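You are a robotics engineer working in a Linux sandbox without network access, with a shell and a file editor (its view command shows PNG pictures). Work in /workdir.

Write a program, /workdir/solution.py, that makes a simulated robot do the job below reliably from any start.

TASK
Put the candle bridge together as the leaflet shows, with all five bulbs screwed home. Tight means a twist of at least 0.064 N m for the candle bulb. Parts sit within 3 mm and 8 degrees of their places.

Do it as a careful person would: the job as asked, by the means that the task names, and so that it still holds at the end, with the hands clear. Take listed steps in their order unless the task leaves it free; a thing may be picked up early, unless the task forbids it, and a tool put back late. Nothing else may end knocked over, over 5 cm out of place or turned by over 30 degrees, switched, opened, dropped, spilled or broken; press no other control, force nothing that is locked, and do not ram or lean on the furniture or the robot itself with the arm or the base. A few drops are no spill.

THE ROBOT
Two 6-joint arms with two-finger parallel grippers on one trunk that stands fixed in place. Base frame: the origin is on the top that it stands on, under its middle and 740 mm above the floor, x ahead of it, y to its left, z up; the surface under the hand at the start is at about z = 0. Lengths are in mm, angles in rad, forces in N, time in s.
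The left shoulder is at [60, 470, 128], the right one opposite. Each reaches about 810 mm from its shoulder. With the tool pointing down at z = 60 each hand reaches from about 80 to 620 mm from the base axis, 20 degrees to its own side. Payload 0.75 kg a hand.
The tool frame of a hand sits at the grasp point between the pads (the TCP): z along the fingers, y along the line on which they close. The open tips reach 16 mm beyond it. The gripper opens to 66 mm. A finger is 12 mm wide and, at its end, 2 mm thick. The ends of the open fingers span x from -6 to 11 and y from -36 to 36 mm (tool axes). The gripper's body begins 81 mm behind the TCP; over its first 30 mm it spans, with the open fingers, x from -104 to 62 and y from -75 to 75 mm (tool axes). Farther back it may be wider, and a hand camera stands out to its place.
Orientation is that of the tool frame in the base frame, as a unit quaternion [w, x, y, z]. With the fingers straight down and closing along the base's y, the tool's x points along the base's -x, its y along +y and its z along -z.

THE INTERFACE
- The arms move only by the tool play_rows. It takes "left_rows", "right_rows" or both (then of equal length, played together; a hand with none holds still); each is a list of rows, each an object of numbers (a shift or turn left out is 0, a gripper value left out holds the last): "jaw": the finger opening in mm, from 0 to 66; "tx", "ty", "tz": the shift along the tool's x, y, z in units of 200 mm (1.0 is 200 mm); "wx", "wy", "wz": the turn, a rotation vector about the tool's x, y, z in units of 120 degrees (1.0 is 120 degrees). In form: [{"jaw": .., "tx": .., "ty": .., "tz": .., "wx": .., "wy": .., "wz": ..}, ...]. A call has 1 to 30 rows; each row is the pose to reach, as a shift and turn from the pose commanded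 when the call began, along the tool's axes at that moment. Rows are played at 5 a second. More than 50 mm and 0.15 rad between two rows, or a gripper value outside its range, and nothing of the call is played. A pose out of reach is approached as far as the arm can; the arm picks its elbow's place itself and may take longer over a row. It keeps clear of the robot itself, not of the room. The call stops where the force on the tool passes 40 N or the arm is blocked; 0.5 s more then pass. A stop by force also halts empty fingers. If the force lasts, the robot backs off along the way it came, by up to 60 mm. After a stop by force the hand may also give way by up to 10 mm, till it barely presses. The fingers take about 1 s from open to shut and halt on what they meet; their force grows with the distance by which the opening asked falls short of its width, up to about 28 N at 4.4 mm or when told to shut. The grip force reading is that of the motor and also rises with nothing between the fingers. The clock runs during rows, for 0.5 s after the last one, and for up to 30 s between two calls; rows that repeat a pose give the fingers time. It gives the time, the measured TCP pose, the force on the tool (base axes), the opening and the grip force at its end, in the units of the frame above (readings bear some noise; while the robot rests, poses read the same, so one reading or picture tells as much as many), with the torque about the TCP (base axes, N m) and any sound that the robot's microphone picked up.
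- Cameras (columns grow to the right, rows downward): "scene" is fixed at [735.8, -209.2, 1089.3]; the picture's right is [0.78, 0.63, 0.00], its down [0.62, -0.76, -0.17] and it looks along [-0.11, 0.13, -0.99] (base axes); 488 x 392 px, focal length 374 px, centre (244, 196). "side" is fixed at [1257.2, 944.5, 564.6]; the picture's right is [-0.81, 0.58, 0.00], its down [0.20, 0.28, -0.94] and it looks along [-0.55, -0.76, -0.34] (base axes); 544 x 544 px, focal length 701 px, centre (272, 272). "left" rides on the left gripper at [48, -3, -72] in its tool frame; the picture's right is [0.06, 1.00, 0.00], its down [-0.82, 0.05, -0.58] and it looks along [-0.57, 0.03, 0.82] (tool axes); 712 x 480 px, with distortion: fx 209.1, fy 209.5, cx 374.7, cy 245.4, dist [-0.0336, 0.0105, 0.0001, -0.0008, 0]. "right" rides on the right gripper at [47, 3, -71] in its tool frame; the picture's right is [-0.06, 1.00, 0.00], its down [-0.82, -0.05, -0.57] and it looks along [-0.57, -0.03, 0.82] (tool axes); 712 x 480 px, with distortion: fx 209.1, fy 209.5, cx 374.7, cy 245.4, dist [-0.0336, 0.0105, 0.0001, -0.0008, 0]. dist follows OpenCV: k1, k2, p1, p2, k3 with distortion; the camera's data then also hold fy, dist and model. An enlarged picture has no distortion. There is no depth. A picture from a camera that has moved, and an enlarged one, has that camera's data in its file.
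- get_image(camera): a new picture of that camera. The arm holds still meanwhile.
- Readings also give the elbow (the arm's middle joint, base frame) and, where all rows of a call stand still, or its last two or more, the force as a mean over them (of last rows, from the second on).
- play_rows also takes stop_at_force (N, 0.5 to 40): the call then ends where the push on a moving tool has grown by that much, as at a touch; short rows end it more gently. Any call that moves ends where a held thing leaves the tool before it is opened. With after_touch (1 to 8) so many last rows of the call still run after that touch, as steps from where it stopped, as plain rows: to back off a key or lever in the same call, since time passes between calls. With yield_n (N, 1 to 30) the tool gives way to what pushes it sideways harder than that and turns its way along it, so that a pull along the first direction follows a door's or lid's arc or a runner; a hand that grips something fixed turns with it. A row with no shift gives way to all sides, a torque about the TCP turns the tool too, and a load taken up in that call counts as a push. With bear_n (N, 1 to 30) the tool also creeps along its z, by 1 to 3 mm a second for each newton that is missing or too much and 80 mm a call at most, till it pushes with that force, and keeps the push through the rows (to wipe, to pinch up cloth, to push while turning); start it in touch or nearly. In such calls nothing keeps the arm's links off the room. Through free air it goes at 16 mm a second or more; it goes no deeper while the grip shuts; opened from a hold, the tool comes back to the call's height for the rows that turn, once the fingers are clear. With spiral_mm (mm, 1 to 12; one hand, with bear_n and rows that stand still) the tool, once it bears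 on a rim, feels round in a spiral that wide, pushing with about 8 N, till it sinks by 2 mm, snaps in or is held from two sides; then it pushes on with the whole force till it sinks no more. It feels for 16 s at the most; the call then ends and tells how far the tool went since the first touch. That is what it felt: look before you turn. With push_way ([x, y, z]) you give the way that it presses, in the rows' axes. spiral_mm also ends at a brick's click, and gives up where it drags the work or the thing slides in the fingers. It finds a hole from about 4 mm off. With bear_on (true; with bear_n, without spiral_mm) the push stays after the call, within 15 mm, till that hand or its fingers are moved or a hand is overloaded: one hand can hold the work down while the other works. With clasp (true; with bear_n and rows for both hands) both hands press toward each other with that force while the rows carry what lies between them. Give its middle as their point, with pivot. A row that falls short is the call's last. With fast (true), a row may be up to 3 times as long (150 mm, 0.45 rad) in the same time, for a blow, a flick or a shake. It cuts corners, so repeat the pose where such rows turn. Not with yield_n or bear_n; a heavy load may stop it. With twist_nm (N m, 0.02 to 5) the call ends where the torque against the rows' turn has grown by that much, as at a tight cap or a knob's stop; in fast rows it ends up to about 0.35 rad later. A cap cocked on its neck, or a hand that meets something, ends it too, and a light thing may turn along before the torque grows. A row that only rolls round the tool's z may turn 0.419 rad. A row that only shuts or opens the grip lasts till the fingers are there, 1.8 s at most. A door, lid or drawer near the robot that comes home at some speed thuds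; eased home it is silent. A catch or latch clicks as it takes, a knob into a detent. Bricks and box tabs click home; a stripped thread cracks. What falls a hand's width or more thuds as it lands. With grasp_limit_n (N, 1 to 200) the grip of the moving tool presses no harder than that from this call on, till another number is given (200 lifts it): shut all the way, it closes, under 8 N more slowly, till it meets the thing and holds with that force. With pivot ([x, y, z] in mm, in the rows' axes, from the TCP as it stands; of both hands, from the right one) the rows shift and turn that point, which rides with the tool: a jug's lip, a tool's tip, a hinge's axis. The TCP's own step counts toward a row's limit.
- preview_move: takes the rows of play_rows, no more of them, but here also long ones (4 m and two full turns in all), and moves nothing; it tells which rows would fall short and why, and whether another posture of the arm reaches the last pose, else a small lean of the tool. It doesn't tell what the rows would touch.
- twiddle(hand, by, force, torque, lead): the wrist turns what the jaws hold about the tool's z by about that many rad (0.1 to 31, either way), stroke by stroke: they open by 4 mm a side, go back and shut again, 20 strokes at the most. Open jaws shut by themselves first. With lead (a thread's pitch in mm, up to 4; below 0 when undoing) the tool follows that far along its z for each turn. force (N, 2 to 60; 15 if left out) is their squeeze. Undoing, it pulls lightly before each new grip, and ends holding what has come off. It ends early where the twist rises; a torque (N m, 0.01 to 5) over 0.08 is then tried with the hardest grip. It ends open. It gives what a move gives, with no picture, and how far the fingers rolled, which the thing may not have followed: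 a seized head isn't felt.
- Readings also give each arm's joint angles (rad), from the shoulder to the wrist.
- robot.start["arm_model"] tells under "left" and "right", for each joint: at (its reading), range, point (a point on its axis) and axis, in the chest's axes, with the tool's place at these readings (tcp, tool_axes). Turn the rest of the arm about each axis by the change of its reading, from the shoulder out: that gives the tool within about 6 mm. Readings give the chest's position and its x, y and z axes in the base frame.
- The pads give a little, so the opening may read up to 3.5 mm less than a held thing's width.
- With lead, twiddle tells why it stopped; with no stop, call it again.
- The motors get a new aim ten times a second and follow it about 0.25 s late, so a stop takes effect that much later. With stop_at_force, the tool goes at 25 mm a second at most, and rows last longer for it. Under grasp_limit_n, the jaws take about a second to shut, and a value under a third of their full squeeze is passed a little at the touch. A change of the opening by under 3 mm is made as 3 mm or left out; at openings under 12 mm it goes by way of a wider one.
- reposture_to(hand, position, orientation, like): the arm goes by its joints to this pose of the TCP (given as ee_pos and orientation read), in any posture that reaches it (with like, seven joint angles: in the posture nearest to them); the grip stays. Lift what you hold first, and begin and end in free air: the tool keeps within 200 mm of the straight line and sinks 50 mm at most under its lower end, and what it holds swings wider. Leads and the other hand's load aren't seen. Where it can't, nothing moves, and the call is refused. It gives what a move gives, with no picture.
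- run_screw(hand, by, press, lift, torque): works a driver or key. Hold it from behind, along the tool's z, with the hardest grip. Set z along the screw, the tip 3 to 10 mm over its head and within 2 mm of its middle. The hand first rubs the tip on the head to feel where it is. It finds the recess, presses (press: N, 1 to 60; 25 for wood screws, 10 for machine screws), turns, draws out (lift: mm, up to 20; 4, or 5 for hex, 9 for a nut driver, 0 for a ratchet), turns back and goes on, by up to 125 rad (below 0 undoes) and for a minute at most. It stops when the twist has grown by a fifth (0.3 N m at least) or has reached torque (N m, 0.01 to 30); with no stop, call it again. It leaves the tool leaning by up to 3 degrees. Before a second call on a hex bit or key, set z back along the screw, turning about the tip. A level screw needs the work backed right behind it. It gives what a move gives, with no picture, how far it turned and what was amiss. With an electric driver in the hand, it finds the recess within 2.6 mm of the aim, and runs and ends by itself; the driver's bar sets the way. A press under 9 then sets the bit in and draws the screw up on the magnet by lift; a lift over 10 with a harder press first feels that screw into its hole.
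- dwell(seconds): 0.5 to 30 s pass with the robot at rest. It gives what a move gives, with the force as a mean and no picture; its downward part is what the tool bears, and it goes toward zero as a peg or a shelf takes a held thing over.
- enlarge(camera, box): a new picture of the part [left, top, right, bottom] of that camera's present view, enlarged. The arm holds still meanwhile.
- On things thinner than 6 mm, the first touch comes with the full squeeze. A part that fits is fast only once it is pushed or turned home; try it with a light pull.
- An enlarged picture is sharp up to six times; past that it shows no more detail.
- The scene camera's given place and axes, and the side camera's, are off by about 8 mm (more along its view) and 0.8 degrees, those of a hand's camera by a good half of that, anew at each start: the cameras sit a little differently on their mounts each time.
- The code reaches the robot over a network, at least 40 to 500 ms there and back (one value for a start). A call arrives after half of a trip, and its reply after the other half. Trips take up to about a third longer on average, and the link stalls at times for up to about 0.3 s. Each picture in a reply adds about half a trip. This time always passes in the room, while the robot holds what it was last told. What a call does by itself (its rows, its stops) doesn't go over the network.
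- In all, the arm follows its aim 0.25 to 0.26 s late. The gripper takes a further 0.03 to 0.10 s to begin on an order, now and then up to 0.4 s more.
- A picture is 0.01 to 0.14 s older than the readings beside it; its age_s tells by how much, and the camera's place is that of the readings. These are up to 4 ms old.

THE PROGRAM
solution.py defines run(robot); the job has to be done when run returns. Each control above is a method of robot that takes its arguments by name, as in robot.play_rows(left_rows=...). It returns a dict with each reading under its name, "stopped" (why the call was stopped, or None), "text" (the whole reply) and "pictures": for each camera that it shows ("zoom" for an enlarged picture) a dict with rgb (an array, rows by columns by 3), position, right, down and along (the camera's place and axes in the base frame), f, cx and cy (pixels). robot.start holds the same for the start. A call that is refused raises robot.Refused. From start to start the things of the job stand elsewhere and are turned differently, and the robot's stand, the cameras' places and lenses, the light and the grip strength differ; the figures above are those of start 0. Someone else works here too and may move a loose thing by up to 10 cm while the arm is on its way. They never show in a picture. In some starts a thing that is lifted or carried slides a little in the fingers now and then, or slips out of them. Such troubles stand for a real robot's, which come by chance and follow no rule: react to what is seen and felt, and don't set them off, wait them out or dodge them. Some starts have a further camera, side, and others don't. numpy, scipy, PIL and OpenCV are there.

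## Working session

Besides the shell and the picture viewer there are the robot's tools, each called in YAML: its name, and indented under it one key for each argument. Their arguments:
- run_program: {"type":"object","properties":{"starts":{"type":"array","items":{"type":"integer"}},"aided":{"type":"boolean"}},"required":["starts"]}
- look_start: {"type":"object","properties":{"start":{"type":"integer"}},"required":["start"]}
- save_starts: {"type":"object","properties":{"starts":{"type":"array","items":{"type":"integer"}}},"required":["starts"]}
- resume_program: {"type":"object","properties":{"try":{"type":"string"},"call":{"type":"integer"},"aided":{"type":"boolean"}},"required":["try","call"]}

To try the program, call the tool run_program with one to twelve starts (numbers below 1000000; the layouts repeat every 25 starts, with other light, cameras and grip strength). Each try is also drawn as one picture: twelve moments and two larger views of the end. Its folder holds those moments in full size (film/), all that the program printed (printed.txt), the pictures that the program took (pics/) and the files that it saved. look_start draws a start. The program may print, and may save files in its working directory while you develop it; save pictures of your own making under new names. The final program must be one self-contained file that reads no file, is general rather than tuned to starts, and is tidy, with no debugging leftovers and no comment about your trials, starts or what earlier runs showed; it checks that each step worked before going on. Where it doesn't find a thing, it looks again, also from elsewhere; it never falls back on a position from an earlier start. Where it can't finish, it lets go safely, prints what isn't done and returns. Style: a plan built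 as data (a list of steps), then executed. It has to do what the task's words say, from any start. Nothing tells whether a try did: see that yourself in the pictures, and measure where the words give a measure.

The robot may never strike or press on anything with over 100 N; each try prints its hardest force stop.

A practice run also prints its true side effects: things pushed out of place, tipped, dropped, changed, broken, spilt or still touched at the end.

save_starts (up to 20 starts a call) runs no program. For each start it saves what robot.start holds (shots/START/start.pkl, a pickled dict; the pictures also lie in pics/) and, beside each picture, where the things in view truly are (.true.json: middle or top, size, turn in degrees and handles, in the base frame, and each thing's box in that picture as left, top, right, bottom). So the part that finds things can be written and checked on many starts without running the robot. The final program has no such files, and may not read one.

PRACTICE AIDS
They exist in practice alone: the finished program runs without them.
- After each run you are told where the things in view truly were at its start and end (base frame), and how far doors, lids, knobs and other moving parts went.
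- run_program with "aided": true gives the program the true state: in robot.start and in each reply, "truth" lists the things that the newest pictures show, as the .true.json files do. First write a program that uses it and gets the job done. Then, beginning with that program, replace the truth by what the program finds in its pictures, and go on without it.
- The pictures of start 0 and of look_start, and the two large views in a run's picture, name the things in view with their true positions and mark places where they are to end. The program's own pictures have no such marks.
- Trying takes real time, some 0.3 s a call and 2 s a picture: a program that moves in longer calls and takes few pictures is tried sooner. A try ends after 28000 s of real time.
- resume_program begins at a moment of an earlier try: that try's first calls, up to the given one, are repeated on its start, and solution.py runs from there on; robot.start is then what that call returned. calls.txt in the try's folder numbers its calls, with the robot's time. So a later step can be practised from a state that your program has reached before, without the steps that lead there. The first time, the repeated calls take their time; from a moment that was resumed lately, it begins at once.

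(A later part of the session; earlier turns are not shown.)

```bash
cd /workdir; ls; wc -l src/*.py; cat src/a_geom.py src/b_models.py
```

```text
dev
lay.py
layouts.txt
m.png
m2.png
mont.py
pics
runs
shots
solution.py
src
start0
   301 src/a_geom.py
    66 src/b_models.py
   280 src/c_vision.py
   204 src/d_arm.py
   103 src/e_scene.py
   326 src/f_parts.py
    97 src/g_world.py
   350 src/h_plan.py
   443 src/i_job.py
    41 src/j_run.py
  2211 total
import itertools

import cv2
import numpy as np
from scipy.ndimage import gaussian_filter
from scipy.spatial import ConvexHull
from scipy.spatial.transform import Rotation

cv2.setNumThreads(1)

# Lengths are in mm and angles in rad; a pose is a 4 x 4 matrix.
UP = np.array([0.0, 0.0, 1.0])
DEG = np.pi / 180


# ---------------------------------------------------------------- geometry

def unit(v):
    v = np.asarray(v, float)
    return v / (np.linalg.norm(v, axis=-1, keepdims=True) + 1e-12)


def dist(a, b=0.0):
    return float(np.linalg.norm(np.subtract(a, b)))


def angle_between(a, b):
    return float(np.arccos(np.clip(unit(a) @ unit(b), -1, 1)))


def turn(vector):
    return cv2.Rodrigues(np.asarray(vector, float).reshape(3, 1))[0]


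def turn_vector(R):
    return Rotation.from_matrix(R).as_rotvec()


def rot_about(k, angle):
    """Turns about the k-th axis, for one angle or an array of them."""
    i, j = (k + 1) % 3, (k + 2) % 3
    R = np.zeros(np.shape(angle) + (3, 3))
    R[..., k, k], R[..., i, i], R[..., j, j] = 1, np.cos(angle), np.cos(angle)
    R[..., j, i], R[..., i, j] = np.sin(angle), -np.sin(angle)
    return R


def rot_y(angle):
    return rot_about(1, angle)


def rot_z(angle):
    return rot_about(2, angle)


def pose(R=np.eye(3), p=(0, 0, 0)):
    T = np.zeros(np.broadcast_shapes(np.shape(R)[:-2], np.shape(p)[:-1]) + (4, 4))
    T[..., :3, :3], T[..., :3, 3], T[..., 3, 3] = R, p, 1
    return T


def inverse(T):
    R = np.swapaxes(T[..., :3, :3], -1, -2)
    return pose(R, -(R @ T[..., :3, 3:])[..., 0])


def apply(T, X):
    return np.asarray(X, float) @ T[:3, :3].T + T[:3, 3]


def shifted(T, by):
    return pose(T[..., :3, :3], T[..., :3, 3] + by)


def nudged(T, twist, about=None):
    """T shifted by twist[:3] and turned by twist[3:] about a point (its own origin if none)."""
    about = T[:3, 3] if about is None else about
    R = turn(twist[3:])
    return pose(R @ T[:3, :3], about + R @ (T[:3, 3] - about) + twist[:3])


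def twist_between(A, B):
    turned = turn_vector(B[..., :3, :3] @ np.swapaxes(A[..., :3, :3], -1, -2))
    return np.concatenate([B[..., :3, 3] - A[..., :3, 3], turned], -1)


def axis_pose(p, axis, towards=(1.0, 0.0, 1.3)):
    """Poses at p whose z is the axis and whose x points towards a direction as nearly as it can."""
    z = unit(axis)
    y = unit(np.cross(z, towards) + 1e-9 * np.cross(z, (0.3, 0.9, 0.2)))
    return pose(np.stack([np.cross(y, z), y, z], -1), p)


def turn_onto(a, b):
    """The least rotation vector that takes direction a to direction b."""
    return unit(np.cross(a, b)) * angle_between(a, b)


# ---------------------------------------------------------------- shapes

RED, BRASS, GREEN, WHITE, GLASS, WOOD, DARK, PLAIN = range(8)


class Block:
    """A box between two corners."""

    def __init__(self, low, high, paint, foot_edges=True):
        self.low, self.high = np.array(low, float), np.array(high, float)
        self.paint, self.foot_edges = paint, foot_edges
        self.centre, self.half = (self.low + self.high) / 2, (self.high - self.low) / 2
        self.radius = dist(self.half)
        self.corners = self.centre + self.half * np.array(list(itertools.product((-1, 1), repeat=3)))

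    def clearance(self, X):
        d = np.abs(X - self.centre) - self.half
        return np.linalg.norm(np.maximum(d, 0), axis=-1) + np.minimum(d.max(-1), 0)

    def hides(self, eye, X):
        ray = X - eye
        ray = np.where(np.abs(ray) < 1e-9, 1e-9, ray)
        a, b = (self.low + 0.3 - eye) / ray, (self.high - 0.3 - eye) / ray
        enter, leave = np.minimum(a, b).max(1), np.maximum(a, b).min(1)
        return (enter < leave) & (enter < 1) & (leave > 0)

    def outline(self, eye, step):
        """Points on the edges that face the eye: place, tangent, a direction off the body, paint."""
        out = []
        for k in range(3):
            i, j = (k + 1) % 3, (k + 2) % 3
            n = max(2, int(2 * self.half[k] / step))
            along = ((np.arange(n) + 0.5) / n * 2 - 1) * (self.half[k] - 1)
            for si, sj in itertools.product((-1, 1), repeat=2):
                off = np.zeros(3)
                off[i], off[j] = si, sj
                middle = self.centre + off * self.half
                if (off * (eye - middle)).max() <= 0 or (off[2] < 0 and not self.foot_edges):
                    continue
                row = np.zeros((n, 10))
                row[:, :3], row[:, 3 + k], row[:, 6:9], row[:, 9] = middle, 1, off, self.paint
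                row[:, k] += along
                out.append(row)
        return np.vstack(out)


class Lathe:
    """A turned body; the profile runs anticlockwise in (radius, height): (r, h, paint to the next, crease)."""

    CELL = 0.25
    RIM = 30.0

    def __init__(self, profile):
        self.profile = np.array(profile, float)
        rh = self.profile[:, :2]
        self.run = np.roll(rh, -1, 0) - rh
        self.normal = unit(np.c_[self.run[:, 1], -self.run[:, 0]])
        self.r, self.bottom, self.top = rh[:, 0].max(), rh[:, 1].min(), rh[:, 1].max()
        self.centre = np.array([0, 0, (self.bottom + self.top) / 2])
        self.radius = float(np.hypot(self.r, (self.top - self.bottom) / 2))
        ring = np.exp(1j * np.arange(12) * np.pi / 6)
        self.corners = np.array([(r * z.real, r * z.imag, h) for r, h in rh for z in ring])
        grid = np.stack(np.meshgrid(np.arange(0, self.r + self.RIM, self.CELL),
                                    np.arange(self.bottom - self.RIM, self.top + self.RIM, self.CELL),
                                    indexing='ij'), -1)
        gap, inside = np.full(grid.shape[:2], np.inf), np.zeros(grid.shape[:2], bool)
        for a, run in zip(rh, self.run):
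            if a[0] == 0 and run[0] == 0:
                continue
            d = grid - a
            t = np.clip(d @ run / (run @ run), 0, 1)
            gap = np.minimum(gap, np.linalg.norm(d - t[..., None] * run, axis=-1))
            if run[1]:
                spans = (d[..., 1] >= 0) != (d[..., 1] >= run[1])
                inside ^= spans & (d[..., 0] < d[..., 1] * run[0] / run[1])
        self.field = np.where(inside, -gap, gap).astype(np.float32)

    def clearance(self, X):
        i = np.hypot(X[..., 0], X[..., 1]) / self.CELL + 0.5
        j = (X[..., 2] - self.bottom + self.RIM) / self.CELL + 0.5
        rows, cols = self.field.shape
        return self.field[np.minimum(i, rows - 1).astype(int), np.clip(j, 0, cols - 1).astype(int)]

    def hides(self, eye, X):
        length = np.linalg.norm(X - eye, axis=1)
        ray = (X - eye) / length[:, None]
        nearest = ray @ (self.centre - eye)
        chord = self.radius ** 2 - dist(self.centre, eye) ** 2 + nearest ** 2
        hidden = np.zeros(len(X), bool)
        k = np.nonzero(chord > 0)[0]
        if len(k):
            half = np.sqrt(chord[k])
            start, end = nearest[k] - half, np.minimum(nearest[k] + half, length[k] - 0.5)
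            t = start[:, None] + (end - start)[:, None] * np.linspace(0, 1, 40)
            depth = self.clearance(eye + ray[k, None] * t[..., None]).min(1)
            hidden[k] = (depth < -0.3) & (end > start) & (end > 0)
        return hidden

    def outline(self, eye, step):
        """Points on the silhouette and the creases: place, tangent, a direction off the body, paint."""
        reach, bearing = np.hypot(eye[0], eye[1]) + 1e-9, np.arctan2(eye[1], eye[0])
        out = []
        for k, (r, h, paint, crease) in enumerate(self.profile):
            (dr, dh), (nr, nh) = self.run[k], self.normal[k]
            grazing = (nr * r - nh * (eye[2] - h)) / (nr * reach) if nr > 0.05 else 2
            if abs(grazing) < 1:
                n = max(1, int(np.hypot(dr, dh) / step))
                t = (np.arange(n) + 0.5) / n
                for a in bearing + np.arccos(grazing) * np.array([-1, 1]):
                    c, s = np.cos(a), np.sin(a)
                    rest = np.tile([dr * c, dr * s, dh, nr * c, nr * s, nh, paint], (n, 1))
                    out.append(np.c_[(r + dr * t) * c, (r + dr * t) * s, h + dh * t, rest])
            if r:
                n = max(12, int(2 * np.pi * r / step))
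                a = bearing + (np.arange(n) + 0.5) * 2 * np.pi / n
                c, s, one = np.cos(a), np.sin(a), np.ones(n)
                before, after = (m[0] * (reach * np.cos(a - bearing) - r) + m[1] * (eye[2] - h) > 0
                                 for m in (self.normal[k - 1], self.normal[k]))
                mr, mh = self.normal[k - 1] + self.normal[k]
                paints = np.where(after, paint, self.profile[k - 1, 2])
                ring = np.c_[r * c, r * s, h * one, -s, c, 0 * one, mr * c, mr * s, mh * one, paints]
                out.append(ring[before | after if crease else before != after])
        out = np.vstack(out)
        return out[~self.hides(eye, out[:, :3])]

    def skin(self, step):
        """Points spread evenly over the surface: place, normal, paint."""
        out = []
        for (r, h, paint, _), (dr, dh), (nr, nh) in zip(self.profile, self.run, self.normal):
            n = max(1, round(np.hypot(dr, dh) / step))
            for t in (np.arange(n) + 0.5) / n if r or dr else ():
                m = max(3, round(2 * np.pi * (r + dr * t) * np.hypot(dr, dh) / n / step ** 2))
                a = (np.arange(m) + len(out) * 0.382) * 2 * np.pi / m
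                c, s, one = np.cos(a), np.sin(a), np.ones(m)
                out.append(np.c_[(r + dr * t) * c, (r + dr * t) * s, (h + dh * t) * one, nr * c, nr * s, nh * one,
                                 paint * one])
        return np.vstack(out)


class Bore:
    """The mouth of a hole in a level face."""

    def __init__(self, r):
        self.r = self.radius = r
        self.centre = np.zeros(3)

    def clearance(self, X):
        return np.full(X.shape[:-1], np.inf)

    def hides(self, eye, X):
        return np.zeros(len(X), bool)

    def outline(self, eye, step):
        n = max(14, int(2 * np.pi * self.r / step))
        a = np.arange(n) * 2 * np.pi / n
        c, s, zero = np.cos(a), np.sin(a), np.zeros(n)
        return np.c_[self.r * c, self.r * s, zero, -s, c, zero, c, s, zero, zero + DARK]


class Hull:
    """The convex hull of some points."""

    def __init__(self, points):
        self.corners = np.array(points, float)
        self.planes = np.unique(ConvexHull(self.corners).equations.round(4), axis=0)
        self.centre = (self.corners.min(0) + self.corners.max(0)) / 2
        self.radius = np.linalg.norm(self.corners - self.centre, axis=1).max()

    def clearance(self, X):
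        return (X @ self.planes[:, :3].T + self.planes[:, 3]).max(-1)

    def hides(self, eye, X):
        start, rate = self.planes[:, :3] @ eye + self.planes[:, 3], (X - eye) @ self.planes[:, :3].T
        t = -start / np.where(np.abs(rate) < 1e-9, 1e-9, rate)
        enter, leave = np.where(rate < 0, t, 0).max(1), np.where(rate >= 0, t, 1).min(1)
        return np.maximum(enter, 0) < np.minimum(leave, 1)


def placed(solids, T):
    """Solids are (shape, pose) pairs."""
    return [(shape, T @ own) for shape, own in solids]


def clearance(solids, X):
    gap = np.full(X.shape[:-1], np.inf)
    for shape, T in solids:
        gap = np.minimum(gap, shape.clearance(apply(inverse(T), X)))
    return gap


def hidden(solids, eye, X):
    out = np.zeros(len(X), bool)
    if not len(X):
        return out
    rays = unit(X - eye)
    for shape, T in solids:
        centre = apply(T, shape.centre) - eye
        k = np.nonzero(~out & (centre @ centre - (rays @ centre) ** 2 < shape.radius ** 2))[0]
        if len(k):
            back = inverse(T)
            out[k] = shape.hides(apply(back, eye), apply(back, X[k]))
    return out



# ---------------------------------------------------------------- the things of the job

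BASE_TOP = 20.8
STEP_TOPS = (44.3, 68.3, 92.3, 68.3, 44.3)
POST_HEIGHT = 64.5
POST_FEET = [np.array([-20.0, 82.5 * (k - 2), z]) for k, z in enumerate(STEP_TOPS)]
TREE_HOLES = [np.array([31.0, y, BASE_TOP]) for y in (-125.0, -42.0, 42.0, 125.0)]

POST = Lathe([(0, 0, BRASS, 0), (7.45, 0, BRASS, 1), (7.45, 61.3, BRASS, 0), (6.5, POST_HEIGHT, BRASS, 1),
              (5.45, POST_HEIGHT, DARK, 1), (5.45, 53, DARK, 0), (0, 53, DARK, 0)])
BRIDGE = ([(Block((-50, -220.1, 6.0), (50, 220.1, BASE_TOP), RED), pose())]
          + [(Block((-43.6, -half, low), (3.6, half, top), RED), pose())
             for half, low, top in ((199.7, BASE_TOP, 44.1), (116.9, 44.1, 68.1), (34.4, 68.1, 92.1))]
          + [(POST, pose(p=p)) for p in POST_FEET]
          + [(Bore(4.2), pose(p=p)) for p in TREE_HOLES])

# The rack with pegs for the sleeves, the stand with holes for trees and bulbs, and the leaflet on its prop.
RACK_TOP, STAND_TOP = 12.0, 20.0
RACK_PEGS = [np.array([64.0 * k, -40.0, RACK_TOP]) for k in range(-2, 3)]
STAND_HOLES = {'tree': [np.array([64.0 * k - 96, -35.0, STAND_TOP]) for k in range(4)],
               'bulb': [np.array([64.0 * k, 35.0, STAND_TOP]) for k in range(-2, 3)]}
PEG = Lathe([(0, 0, WOOD, 0), (6, 0, WOOD, 0), (6, 14.5, WOOD, 1), (0, 14.5, WOOD, 0)])
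LEANING = pose(rot_y(-30 * DEG))
FIXTURES = {
    'bridge': BRIDGE,
    'rack': [(Block((-159.8, -79.7, 0), (159.8, 79.7, RACK_TOP), WOOD, False), pose())] + [(PEG, pose(p=p)) for p in RACK_PEGS],
    'stand': ([(Block((-160, -70, 0), (160, 70, STAND_TOP), PLAIN, False), pose())]
              + [(Bore(r), pose(p=p)) for kind, r in (('tree', 4.4), ('bulb', 5.2)) for p in STAND_HOLES[kind]]),
    'leaflet': [(Block((-2, -211, 0), (0, 211, 304), PLAIN), LEANING)],
}
LEAFLET_SPACE = Hull([(x, y, z) for x, z in ((8, -5), (-148, 270), (-160, 270), (-205, -5)) for y in (-219, 219)])
BEYOND_TABLE = Block((-8, -2000, -10), (2000, 2000, 1), PLAIN)

SHAPES = {
    'tree': Lathe([(0, 0, WOOD, 0), (2.6, 0, WOOD, 1), (4, 1.6, WOOD, 0), (4, 12, GREEN, 1), (9, 12, GREEN, 1),
                   (9, 26.2, GREEN, 1), (5.2, 29.1, GREEN, 0), (7.7, 29.1, GREEN, 1), (2.9, 37.2, GREEN, 0),
                   (5.4, 37.2, GREEN, 1), (0.6, 47.2, GREEN, 0), (0, 47.2, GREEN, 0)]),
    'cup': Lathe([(8.1, 0.7, BRASS, 1), (18, 0.7, BRASS, 1), (18, 10.9, BRASS, 1), (16.4, 10.9, BRASS, 1),
                  (16.4, 2.4, BRASS, 1), (8.1, 2.4, BRASS, 1)]),
    'sleeve': Lathe([(8.9, 0, WHITE, 1), (10.95, 0, WHITE, 1), (10.95, 60, WHITE, 1), (8.9, 60, DARK, 1)]),
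    'bulb': Lathe([(0, 0, PLAIN, 0), (2.6, 0, PLAIN, 0), (4.55, 2, PLAIN, 0), (4.55, 10.3, PLAIN, 0),
                   (8.95, 10.3, WHITE, 1), (8.95, 22.3, GLASS, 1), (9.2, 27, GLASS, 0), (8.45, 33, GLASS, 0),
                   (6.85, 40, GLASS, 0), (4.6, 47, GLASS, 0), (1, 55.6, GLASS, 0), (0, 56.1, GLASS, 0)]),
}

# A finger from its tip back, in the tool frame: z, least x, most x, and its two faces as y beyond half the opening.
FINGER = np.array([(16, -0.7, 9.7, 0, 1.5), (-30, -19.5, 23, 5, 23.5), (-50, -27, 28.5, 7.2, 27),
                   (-76, -20, 20, 8, 28)])


def finger_hull(grown):
    return Hull([(x, y, z + grown) for z, left, right, inner, outer in FINGER
                 for x in (left - grown, right + grown) for y in (inner - grown, outer + grown)])


def mirrored(hull):
    return Hull(hull.corners * (1, -1, 1))


FINGER_SCREENS = (mirrored(finger_hull(1.8)), finger_hull(1.8))


def fingers(tool, opening, hulls=FINGER_SCREENS):
    return [(hull, tool @ pose(p=(0, sign * opening / 2, 0))) for hull, sign in zip(hulls, (-1, 1))]
```

```bash
cd /workdir; cat src/c_vision.py src/d_arm.py
```

```text
# ---------------------------------------------------------------- pictures and edge fitting

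def ramp(x, low, high):
    return np.clip((x - low) / (high - low), 0, 1)


def paint_likeness(rgb):
    """For white-balanced colours: how well each one suits each paint, from 0 to 1."""
    r, g, b = (rgb[..., k] + 6 for k in range(3))
    light, warm, yellow = (r + g + b) / 3, g / r, b / g
    red = ramp(warm, 0.72, 0.45) * ramp(yellow, 0.55, 0.8)
    return np.stack([
        red,
        ramp(b / r, 0.62, 0.4) * ramp(yellow, 0.9, 0.65) * ramp(warm, 0.25, 0.4),
        ramp(g / np.maximum(r, b), 1.1, 1.35),
        ramp(b / r, 0.65, 0.8) * ramp(warm, 1.25, 1.1) * ramp(light, 40, 80),
        ramp(yellow, 0.92, 0.78) * ramp(warm, 0.6, 0.72) * ramp(light, 40, 70),
        ramp(b / r, 0.9, 0.78) * ramp(warm, 0.45, 0.55),
        ramp(light, 70, 35),
        np.full(r.shape, 0.7, np.float32)], -1)


def directed_edges(rgb):
    """Edge strength from 0 to 1 for eight directions of the normal."""
    tone = np.sqrt(rgb + 8)
    gx, gy = (cv2.Sobel(tone, -1, *d, scale=1 / 8) for d in ((1, 0), (0, 1)))
    xx, xy, yy = (gx * gx).sum(-1), (gx * gy).sum(-1), (gy * gy).sum(-1)
    total = xx + yy + 1e-6
    around = cv2.blur(np.sqrt(total), (7, 7))
    ridge = np.maximum(np.sqrt(total) - 0.6 * around, 0)
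    strength = ridge / (ridge + 0.3 + 0.5 * around)
    edges = np.empty((8,) + total.shape, np.float32)
    for k in range(8):
        c, s = float(np.cos(k * np.pi / 8)), float(np.sin(k * np.pi / 8))
        edges[k] = strength * np.square(np.square((c * c * xx + 2 * c * s * xy + s * s * yy) / total))
    return edges


def direction_bins(normal):
    return np.round(np.arctan2(normal[..., 1], normal[..., 0]) * 8 / np.pi).astype(int) % 8


class View:
    """A picture without distortion, with the pose of its camera (x right, y down, z along)."""

    def __init__(self, pixels, f, middle, T, balance=(1, 1, 1)):
        self.pixels, self.f, self.middle, self.T = pixels, f, np.asarray(middle, float), T
        self.height, self.width = pixels.shape[:2]
        self.balance, self.blurs, self.maps = np.float32(balance), {}, {}

    @property
    def rgb(self):
        clipped = ramp(self.pixels.min(-1, keepdims=True).astype(np.float32), 235, 255)
        return self.pixels * (self.balance + (1 - self.balance) * clipped)

    def part(self, low, high, shrink=1.0):
        """The part of the view between two corners, shrunk."""
        size = np.array([self.width, self.height])
        low = np.clip(low, 0, size - 16 * shrink).astype(int)
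        high = np.clip(high, low + 16 * shrink, size).astype(int)
        pixels = self.pixels[low[1]:high[1], low[0]:high[0]]
        if shrink > 1:
            pixels = cv2.resize(pixels, None, fx=1 / shrink, fy=1 / shrink, interpolation=cv2.INTER_AREA)
        return View(pixels, self.f / shrink, (self.middle - low + 0.5) / shrink - 0.5, self.T, self.balance)

    def around(self, X, radius, finest=0.0):
        """The part of the view that shows a ball about a point, with pixels no finer than so many mm."""
        scale = self.f / max(apply(inverse(self.T), X)[2], 30)
        uv, reach = self.project(X), radius * scale * 1.15 + 8
        return self.part(uv - reach, uv + reach, max(1.0, scale * finest))

    def shrunk(self, shrink):
        return self.part(np.zeros(2), np.array([self.width, self.height]), shrink)

    @property
    def eye(self):
        return self.T[:3, 3]

    def project(self, X):
        local = apply(inverse(self.T), X)
        return local[..., :2] / np.maximum(local[..., 2:], 1e-3) * self.f + self.middle

    def rays(self, uv):
        xy = (np.asarray(uv, float) - self.middle) / self.f
        return np.concatenate([xy, np.ones(xy.shape[:-1] + (1,))], -1) @ self.T[:3, :3].T

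    def on_level(self, uv, z):
        rays = self.rays(uv)
        return self.eye + rays * ((z - self.eye[2]) / rays[..., 2:])

    def contains(self, uv, margin=3):
        return (uv >= margin).all(-1) & (uv[..., 0] < self.width - margin) & (uv[..., 1] < self.height - margin)

    def slopes(self, X):
        """How the picture of each point moves as the point does: N x 2 x 3."""
        local = apply(inverse(self.T), X)
        J = np.zeros((len(X), 2, 3))
        J[:, 0, 0] = J[:, 1, 1] = 1
        J[:, :, 2] = -local[:, :2] / local[:, 2:]
        return J * (self.f / local[:, 2])[:, None, None] @ self.T[:3, :3].T

    def blurred(self, sigma):
        if sigma not in self.blurs:
            self.blurs[sigma] = cv2.GaussianBlur(self.rgb, (0, 0), sigma)
        return self.blurs[sigma]

    def edge_maps(self, shrink):
        """Edge strength in eight directions, and paint likeness, on a picture shrunk by a whole number."""
        if shrink not in self.maps:
            h, w = self.height // shrink, self.width // shrink
            small = cv2.resize(self.rgb[:h * shrink, :w * shrink], (w, h), interpolation=cv2.INTER_AREA)
            small = cv2.GaussianBlur(small, (0, 0), 0.6)
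            self.maps[shrink] = directed_edges(small), paint_likeness(small)
        return self.maps[shrink]


def camera_pose(picture):
    u, _, vt = np.linalg.svd(np.c_[picture['right'], picture['down'], picture['along']])
    return pose(u @ vt, picture['position'])


def view_of(picture, T=None, balance=(1, 1, 1)):
    middle = np.array([picture['cx'], picture['cy']]) - 0.5
    return View(picture['rgb'], picture['f'], middle, camera_pose(picture) if T is None else T, balance)


def grey_balance(view, screens=()):
    """Factors that make the table top, the commonest greyish thing in the workplace, plain grey."""
    X = np.mgrid[200:660:5, -550:550:5, 0:1].reshape(3, -1).T + 0.5
    uv = view.project(X[~hidden(screens, view.eye, X)])
    u, v = uv[view.contains(uv)].astype(int).T
    rgb = view.pixels[v, u] + 1.0
    light = rgb.mean(1)
    tint = rgb / light[:, None]
    centre = np.ones(3)
    for reach in (0.2, 0.1, 0.05):
        near = (np.abs(tint - centre).max(1) < reach) & (light > 60) & (rgb.max(1) < 250)
        if near.sum() > 50:
            centre = np.median(tint[near], axis=0)
    return np.float32(1 / centre)


class Outline:
    """The edges of some solids that a view shows, as points with normals in the picture."""

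    def __init__(self, view, solids, screens=(), spacing=6.0):
        rows, owners = [np.zeros((0, 10))], [np.zeros(0, int)]
        for k, (shape, T) in enumerate(solids):
            eye = apply(inverse(T), view.eye)
            distance = max(dist(eye, shape.centre) - shape.radius / 2, 60)
            uv = view.project(apply(T, shape.centre))
            if distance > 2 * shape.radius and not view.contains(uv, -3 * view.f * shape.radius / distance):
                continue
            edge = shape.outline(eye, spacing * distance / view.f)
            edge[:, :3] = apply(T, edge[:, :3])
            edge[:, 3:6], edge[:, 6:9] = edge[:, 3:6] @ T[:3, :3].T, edge[:, 6:9] @ T[:3, :3].T
            edge = edge[view.contains(view.project(edge[:, :3]), 5)]
            others = [s for j, s in enumerate(solids) if j != k]
            edge = edge[~hidden(others + list(screens), view.eye, edge[:, :3])]
            rows.append(edge)
            owners.append(np.full(len(edge), k))
        rows = np.vstack(rows)
        self.view, self.X, self.paint, self.owner = view, rows[:, :3], rows[:, 9].astype(int), np.concatenate(owners)
        self.uv, self.slopes = view.project(self.X), view.slopes(self.X)
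        along = unit(np.einsum('nij,nj->ni', self.slopes, rows[:, 3:6]))
        normal = np.c_[-along[:, 1], along[:, 0]]
        outward = np.einsum('ni,nij,nj->n', normal, self.slopes, rows[:, 6:9])
        self.normal = normal * np.where(outward < 0, -1, 1)[:, None]

    def motion(self, about):
        """How each point moves in the picture with a twist of the solids about a point: N x 2 x 6."""
        return np.concatenate([self.slopes, np.cross((self.X - about)[:, None], self.slopes)], 2)

    def scores(self, shifts, shrink):
        """How well the outline lies on edges, for each of some guesses (guesses x N x 2 shifts in pixels)."""
        edges, paints = self.view.edge_maps(shrink)
        h, w = edges.shape[1:]
        uv = (self.uv + shifts + 0.5) / shrink
        bins = direction_bins(self.normal)
        inner = uv - 1.5 * self.normal
        u, v = np.clip(uv[..., 0], 0, w - 1).astype(int), np.clip(uv[..., 1], 0, h - 1).astype(int)
        iu, iv = np.clip(inner[..., 0], 0, w - 1).astype(int), np.clip(inner[..., 1], 0, h - 1).astype(int)
        return (edges[bins, v, u] * (0.25 + 0.75 * paints[iv, iu, self.paint])).mean(-1)

    def edges_near(self, reach, blur):
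        """Edge candidates along each normal: their offsets in pixels and their worth (0 where there is none)."""
        side = int(np.ceil(2 * blur))
        steps = np.arange(-reach - side, reach + side + 1, dtype=np.float32)
        along = np.c_[-self.normal[:, 1], self.normal[:, 0]]
        strip = 0
        for slide in (-1.5, 0, 1.5):
            at = (self.uv + slide * along)[:, None] + steps[:, None] * self.normal[:, None]
            strip = strip + cv2.remap(self.view.blurred(blur), at.astype(np.float32), None, cv2.INTER_LINEAR,
                                      borderMode=cv2.BORDER_REPLICATE) / 3
        n = 2 * reach + 1
        slope = np.linalg.norm(strip[:, 2:] - strip[:, :-2], axis=-1) / 2
        before, here, after = (slope[:, side - 1 + k:side - 1 + k + n] for k in (-1, 0, 1))
        offsets = steps[side:side + n] + np.clip((after - before) / (2 * (2 * here - before - after) + 1e-6), -0.5, 0.5)
        inner, outer = strip[:, :n], strip[:, 2 * side:]
        contrast = np.linalg.norm(np.sqrt(inner + 8) - np.sqrt(outer + 8), axis=-1)
        likeness = paint_likeness(inner)[np.arange(len(strip)), :, self.paint]
        worth = contrast ** 2 / (contrast ** 2 + 0.6) * (0.25 + 0.75 * likeness)
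        worth *= np.sqrt(here / (here.max(1, keepdims=True) + 1e-6))
        return offsets, worth * ((here >= before) & (here > after))


class Fit:
    """A twist (about a point) that lays solids onto their edges, with its covariance.

    Of count edge points in sight, a share was found; least is that share for the worst-supported direction."""

    def __init__(self, twist, about, cov, count=0, found=0.0, least=0.0):
        self.twist, self.about, self.cov, self.count, self.found, self.least = twist, about, cov, count, found, least

    def moved(self, T):
        return nudged(T, self.twist, self.about)


def spread_of(shift, angle):
    """Twist directions scaled by their uncertainty, as columns; each argument is one number or three."""
    scale = np.r_[np.broadcast_to(shift, 3), np.broadcast_to(angle, 3)]
    return np.diag(scale)[:, scale > 0]


def search_edges(outline, about, spread, finest=1):
    """The best twist within the spread, by a coarse-to-fine random search; also its score."""
    rng = np.random.default_rng(0)
    motion = outline.motion(about) @ spread
    n = spread.shape[1]
    flat = motion.reshape(-1, n)
    sizes, axes = np.linalg.eigh(flat.T @ flat / len(motion))
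    sizes = np.sqrt(np.maximum(sizes, 1e-9))
    motion = (motion @ axes).astype(np.float32)
    size = np.sqrt(np.prod(np.ptp(outline.uv, axis=0) + 1))
    shrink = int(np.clip(min(sizes.max() / 2, size / 14), finest, 8))
    guesses = rng.normal(size=(900, n)) * np.minimum(1, sizes / shrink) * 1.2
    guesses[0] = 0
    while True:
        for scatter in (1.0, 0.5):
            score = outline.scores(np.einsum('nik,gk->gni', motion, guesses.astype(np.float32)), shrink)
            order = np.argsort(-score * np.exp(-0.012 * (guesses ** 2).sum(1)))[:24]
            best, guesses = guesses[order], np.repeat(guesses[order], 12, 0)
            guesses += rng.normal(size=guesses.shape) * np.minimum(0.6, scatter * shrink / sizes)
            guesses[::12] = best
        if shrink <= finest:
            return spread @ axes @ best[0], float(score[order[0]])
        shrink = max(finest, shrink // 2)


def fit_edges(views, solids, about, spread, screens=(), search=True, spacing=7.0, blur=1.0, coarse=2):
    """Fit solids, as one rigid body, to one or more views; spread holds the uncertain twists as columns."""
    twist, n = np.zeros(6), spread.shape[1]
    nothing = Fit(twist, about, spread @ spread.T)
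    if search:
        outline = Outline(views[0], solids, screens, spacing * 1.4)
        if len(outline.X) < 8:
            return nothing
        twist, _ = search_edges(outline, about, spread, coarse)
    z = np.linalg.lstsq(spread, twist, rcond=None)[0]
    for reach, widths in ((7, (3.0, 2.0, 1.5)), (4, (1.4, 1.0, 0.8, 0.8))):
        moved = [(shape, nudged(T, spread @ z, about)) for shape, T in solids]
        outlines = [o for o in (Outline(v, moved, screens, spacing) for v in views) if len(o.X)]
        if sum(len(o.X) for o in outlines) < 8:
            return nothing
        centre = about + (spread @ z)[:3]
        J = np.vstack([np.einsum('ni,nik->nk', o.normal, o.motion(centre)) for o in outlines]) @ spread
        offsets, worth = (np.vstack(part) for part in zip(*(o.edges_near(reach, blur) for o in outlines)))
        step = np.zeros(n)
        for width in np.array(widths) * max(1.0, blur):
            share = worth * np.exp(-0.5 * ((offsets - (J @ step)[:, None]) / width) ** 2)
            total = share.sum(1)
            aim = (share * offsets).sum(1) / (total + 1e-9)
            weight = total / (total + 0.12) / width ** 2
            step = np.linalg.solve(J.T @ (J * weight[:, None]) + np.eye(n), J.T @ (weight * aim) - z)
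        z = z + step
    found, information = total / (total + 0.12), J.T @ (J * weight[:, None]) + np.eye(n)
    least = np.linalg.eigvals(np.linalg.solve(J.T @ J / width ** 2 + np.eye(n), information)).real.min()
    return Fit(spread @ z, about, spread @ np.linalg.solve(information, spread.T), len(found), found.mean(), least)



# ---------------------------------------------------------------- the arms

UPPER_ARM, ELBOW_OFFSET, FOREARM, HAND = 305.85, 0.19596, 300.0, 199.7
JOINT_LOW = np.array([-2.6, -1.2, 0.42, -2.9, 0.25, -2.95])
JOINT_HIGH = np.array([2.6, 1.17, 2.9, 2.9, 2.13, 2.95])
# A joint comes to rest SAG beyond its command, less PLAY in the direction that it last moved.
SAG = np.array([0.0, 8.5, 9.5, 0.0, -0.5, 0.0]) / 1000
PLAY = np.array([4.4, 10.0, 6.3, 1.5, 2.0, 6.5]) / 1000
# What may be amiss in an arm: joint zeros, the camera's shift and turn on its mount, the foot's shift and tilt.
AMISS = np.array([0.02, 0.012, 0.012] + [0.025] * 3 + [3.5] * 3 + [0.006] * 3 + [20, 20, 3] + [0.005] * 2)
POSE_NOISE = np.diag([0.25] * 3 + [0.0008] * 3) ** 2
WIDE_OPEN = 66.0


class Mishap(Exception):
    """Something did not go as planned."""


def chain(q):
    """Elbow, wrist and tool pose for joint angles (... x 6), reckoned from the shoulder."""
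    waist = rot_z(q[..., 0])
    elbow = (waist @ rot_y(q[..., 1] + ELBOW_OFFSET))[..., 2] * UPPER_ARM
    forearm = waist @ rot_y(q[..., 1] + q[..., 2])
    wrist = elbow + forearm[..., 2] * FOREARM
    R = forearm @ rot_z(q[..., 3]) @ rot_y(q[..., 4]) @ rot_z(q[..., 5])
    return elbow, wrist, pose(R, wrist + R[..., 2] * HAND)


def unchain(T):
    """Joint angles for tool poses (... x 4 x 4) reckoned from the shoulder; the arm is stretched if too short."""
    x, y, z = np.moveaxis(T[..., :3, 3] - T[..., :3, 2] * HAND, -1, 0)
    bend = np.arccos(np.clip((x * x + y * y + z * z - UPPER_ARM ** 2 - FOREARM ** 2) / (2 * UPPER_ARM * FOREARM), -1, 1))
    lean = np.arctan2(np.hypot(x, y), z) - np.arctan2(FOREARM * np.sin(bend), UPPER_ARM + FOREARM * np.cos(bend))
    waist = np.arctan2(y, x)
    M = np.swapaxes(rot_z(waist) @ rot_y(lean + bend), -1, -2) @ T[..., :3, :3]
    return np.stack([waist, lean - ELBOW_OFFSET, bend + ELBOW_OFFSET, np.arctan2(M[..., 1, 2], M[..., 0, 2]),
                     np.arccos(np.clip(M[..., 2, 2], -1, 1)), np.arctan2(M[..., 2, 1], -M[..., 2, 0])], -1)


def within_limits(q):
    return ((q > JOINT_LOW) & (q < JOINT_HIGH)).all(-1)


def tool_axes(bearing, tilt, roll):
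    """A tool that points down, tilted towards a bearing; with no roll its camera is on the near, lower side."""
    return rot_z(bearing) @ rot_y(np.pi - np.asarray(tilt)) @ rot_z(roll)


def paced(path, step=32.0, swing=0.12):
    """A joint path cut anew into rows that start and end gently."""
    fine = np.vstack([np.linspace(a, b, 12, endpoint=False) for a, b in zip(path, path[1:])] + [path[-1:]])
    T = chain(fine)[2]
    moves = twist_between(T[:-1], T[1:])
    effort = np.max([np.linalg.norm(moves[:, :3], axis=1) / step, np.linalg.norm(moves[:, 3:], axis=1) / swing,
                     np.abs(np.diff(fine, axis=0)).max(1) / 0.14], 0)
    done = np.r_[0, np.cumsum(effort + 1e-9)]
    if done[-1] < 2:
        marks = np.linspace(0, done[-1], int(done[-1] * 2) + 2)[1:]
    else:
        marks = np.r_[np.linspace(0.4, done[-1] - 0.7, int(done[-1] - 1.1) + 2), done[-1] - 0.2, done[-1]]
    return np.stack([np.interp(marks, done, fine[:, j]) for j in range(6)], 1)


class Arm:
    """One arm with its camera. Poses are true ones: the arm learns from pictures what is amiss in its readings."""

    def __init__(self, robot, side):
        self.robot, self.side = robot, side
        self.outward = 1.0 if side == 'left' else -1.0
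        self.shoulder = np.array([60.0, 470 * self.outward, 128.0])
        self.read(robot.start)
        picture = robot.start['pictures'][side]
        self.read_mount = inverse(shifted(chain(self.q)[2], self.shoulder)) @ camera_pose(picture)
        self.focal, self.middle = picture['f'], np.array([picture['cx'], picture['cy']])
        self.size = np.array(picture['rgb'].shape[1::-1], float)
        self.balance = np.ones(3)
        self.command = self.q - SAG * 0.6
        self.jaw, self.held = WIDE_OPEN, None
        self.forget()

    def forget(self):
        self.sightings, self.amiss, self.doubt = [], np.zeros(len(AMISS)), np.eye(len(AMISS))
        self.zeros, self.mount, self.foot = self.build(self.amiss)

    def read(self, reply):
        w, x, y, z = reply[self.side + '_orientation']
        R = Rotation.from_quat([x, y, z, w]).as_matrix()
        self.q = unchain(pose(R, np.array(reply[self.side + '_ee_pos']) - self.shoulder))
        self.opening, self.reply = reply[self.side + '_opening'], reply

    def build(self, amiss):
        e = amiss * AMISS
        return e[:6], nudged(self.read_mount, e[6:12]), pose(turn([e[15], e[16], 0]), self.shoulder + e[12:15])

    def tool_at(self, q):
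        return self.foot @ chain(q + self.zeros)[2]

    def joints_for(self, T):
        return unchain(inverse(self.foot) @ T) - self.zeros

    @property
    def tool(self):
        return self.tool_at(self.q)

    @property
    def camera(self):
        return self.tool @ self.mount

    def camera_slopes(self, q):
        """The camera's poses at some joint angles, and their twists with each thing amiss (N x 6 x 17)."""
        cameras = self.tool_at(q) @ self.mount
        slopes = []
        for change in 0.01 * np.eye(len(AMISS)):
            zeros, mount, foot = self.build(self.amiss + change)
            slopes.append(twist_between(cameras, foot @ chain(q + zeros)[2] @ mount) / 0.01)
        return cameras, np.stack(slopes, -1)

    def learn(self, camera, cov):
        """Take in where the camera truly is at the present joint angles."""
        self.sightings.append((self.q, camera, np.linalg.inv(2 * cov + POSE_NOISE)))
        q, seen, weights = (np.array(column) for column in zip(*self.sightings))
        trust = np.ones(len(q))
        for _ in range(3):
            cameras, A = self.camera_slopes(q)
            misses = twist_between(cameras, seen)
            WA = weights @ A * trust[:, None, None]
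            self.doubt = np.linalg.inv(np.einsum('nik,nil->kl', A, WA) + np.eye(len(AMISS)))
            step = self.doubt @ (np.einsum('nik,ni->k', WA, misses) - self.amiss)
            misses -= A @ step
            trust = 1 / (1 + (np.einsum('ni,nij,nj->n', misses, weights, misses) / 25) ** 2)
            self.amiss = self.amiss + step
            self.zeros, self.mount, self.foot = self.build(self.amiss)

    def camera_spread(self):
        """The twists, as columns, by which the camera may be off its reckoned pose."""
        A = self.camera_slopes(self.q[None])[1][0]
        return np.linalg.cholesky(A @ self.doubt @ A.T + 4 * POSE_NOISE)

    def look(self, zoom, at=None):
        """A view from the hand's camera, enlarged about a point; by default about the middle of its upper half."""
        centre = self.middle * (1, 0.5)
        if at is not None:
            local = apply(inverse(self.camera), at)
            centre = self.middle + self.focal * local[:2] / max(local[2], 1.0)
        corner = np.clip(centre - self.size / zoom / 2, 0, self.size - self.size / zoom)
        box = [int(round(x)) for x in (*corner, *(corner + self.size / zoom))]
        picture = self.robot.enlarge(camera=self.side, box=box)['pictures']['zoom']
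        self.q = unchain(shifted(camera_pose(picture) @ inverse(self.read_mount), -self.shoulder))
        return view_of(picture, self.camera, self.balance)

    def send(self, commands, **options):
        """Play commanded joint angles as rows."""
        for first in range(0, len(commands), 30):
            part = commands[first:first + 30]
            steps = twist_between(pose(), inverse(chain(self.command)[2]) @ chain(part)[2])
            steps /= [200] * 3 + [120 * DEG] * 3
            rows = [dict(zip(('tx', 'ty', 'tz', 'wx', 'wy', 'wz'), map(float, s)), jaw=self.jaw) for s in steps]
            self.read(self.robot.play_rows(**{self.side + '_rows': rows}, **options))
            self.command = part[-1]
            if self.reply['stopped']:
                self.command = self.q - SAG
                raise Mishap(f"the {self.side} arm was stopped: {self.reply['stopped']}")

    def play(self, rows, touching=False, **options):
        """Go through joint angles, leading each joint by its play; in free air the command is then reckoned anew."""
        commands, rest, command = [], self.q, self.command
        for q in rows:
            moving = np.abs(q - rest) > 0.0004
            command = np.where(moving, q - SAG + PLAY * np.sign(q - rest), command)
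            rest = np.where(moving, q, rest)
            commands.append(command)
        far = np.abs(rows[-1] - self.q) > 0.05
        self.send(np.array(commands), **options)
        if not touching:
            self.command = self.command + np.where(far, 0.6, 0.4) * (self.q - rest)

    def follow(self, path, step=32.0, **options):
        self.play(paced(np.vstack([self.q, path]), step), **options)

    def line(self, start, end):
        """Joint angles along a straight way between two tool poses."""
        twist = twist_between(start, end)
        n = int(max(dist(twist[:3]) / 12, dist(twist[3:]) / 0.08)) + 1
        return self.joints_for(np.array([nudged(start, twist * k / n) for k in range(1, n + 1)]))

    def slide(self, T, step=20.0, **options):
        self.follow(self.line(self.tool, T), step, **options)

    def settle(self, T, tolerance=(1.0, 1.0, 1.5), point=(0, 0, 0), tries=6):
        """Bring a point of the tool to where it is at the pose T; gives the miss."""
        miss = apply(self.tool, point) - apply(T, point)
        for _ in range(tries):
            if dist(miss / tolerance) < 1 and dist(twist_between(self.tool, T)[3:]) < 0.02:
                break
            self.slide(T)
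            miss = apply(self.tool, point) - apply(T, point)
        return miss

    def grip(self, jaw, force=200, rows=1):
        self.jaw = float(np.clip(jaw, 0, WIDE_OPEN))
        self.send(np.tile(self.command, (rows, 1)), grasp_limit_n=force)
        return self.opening
```

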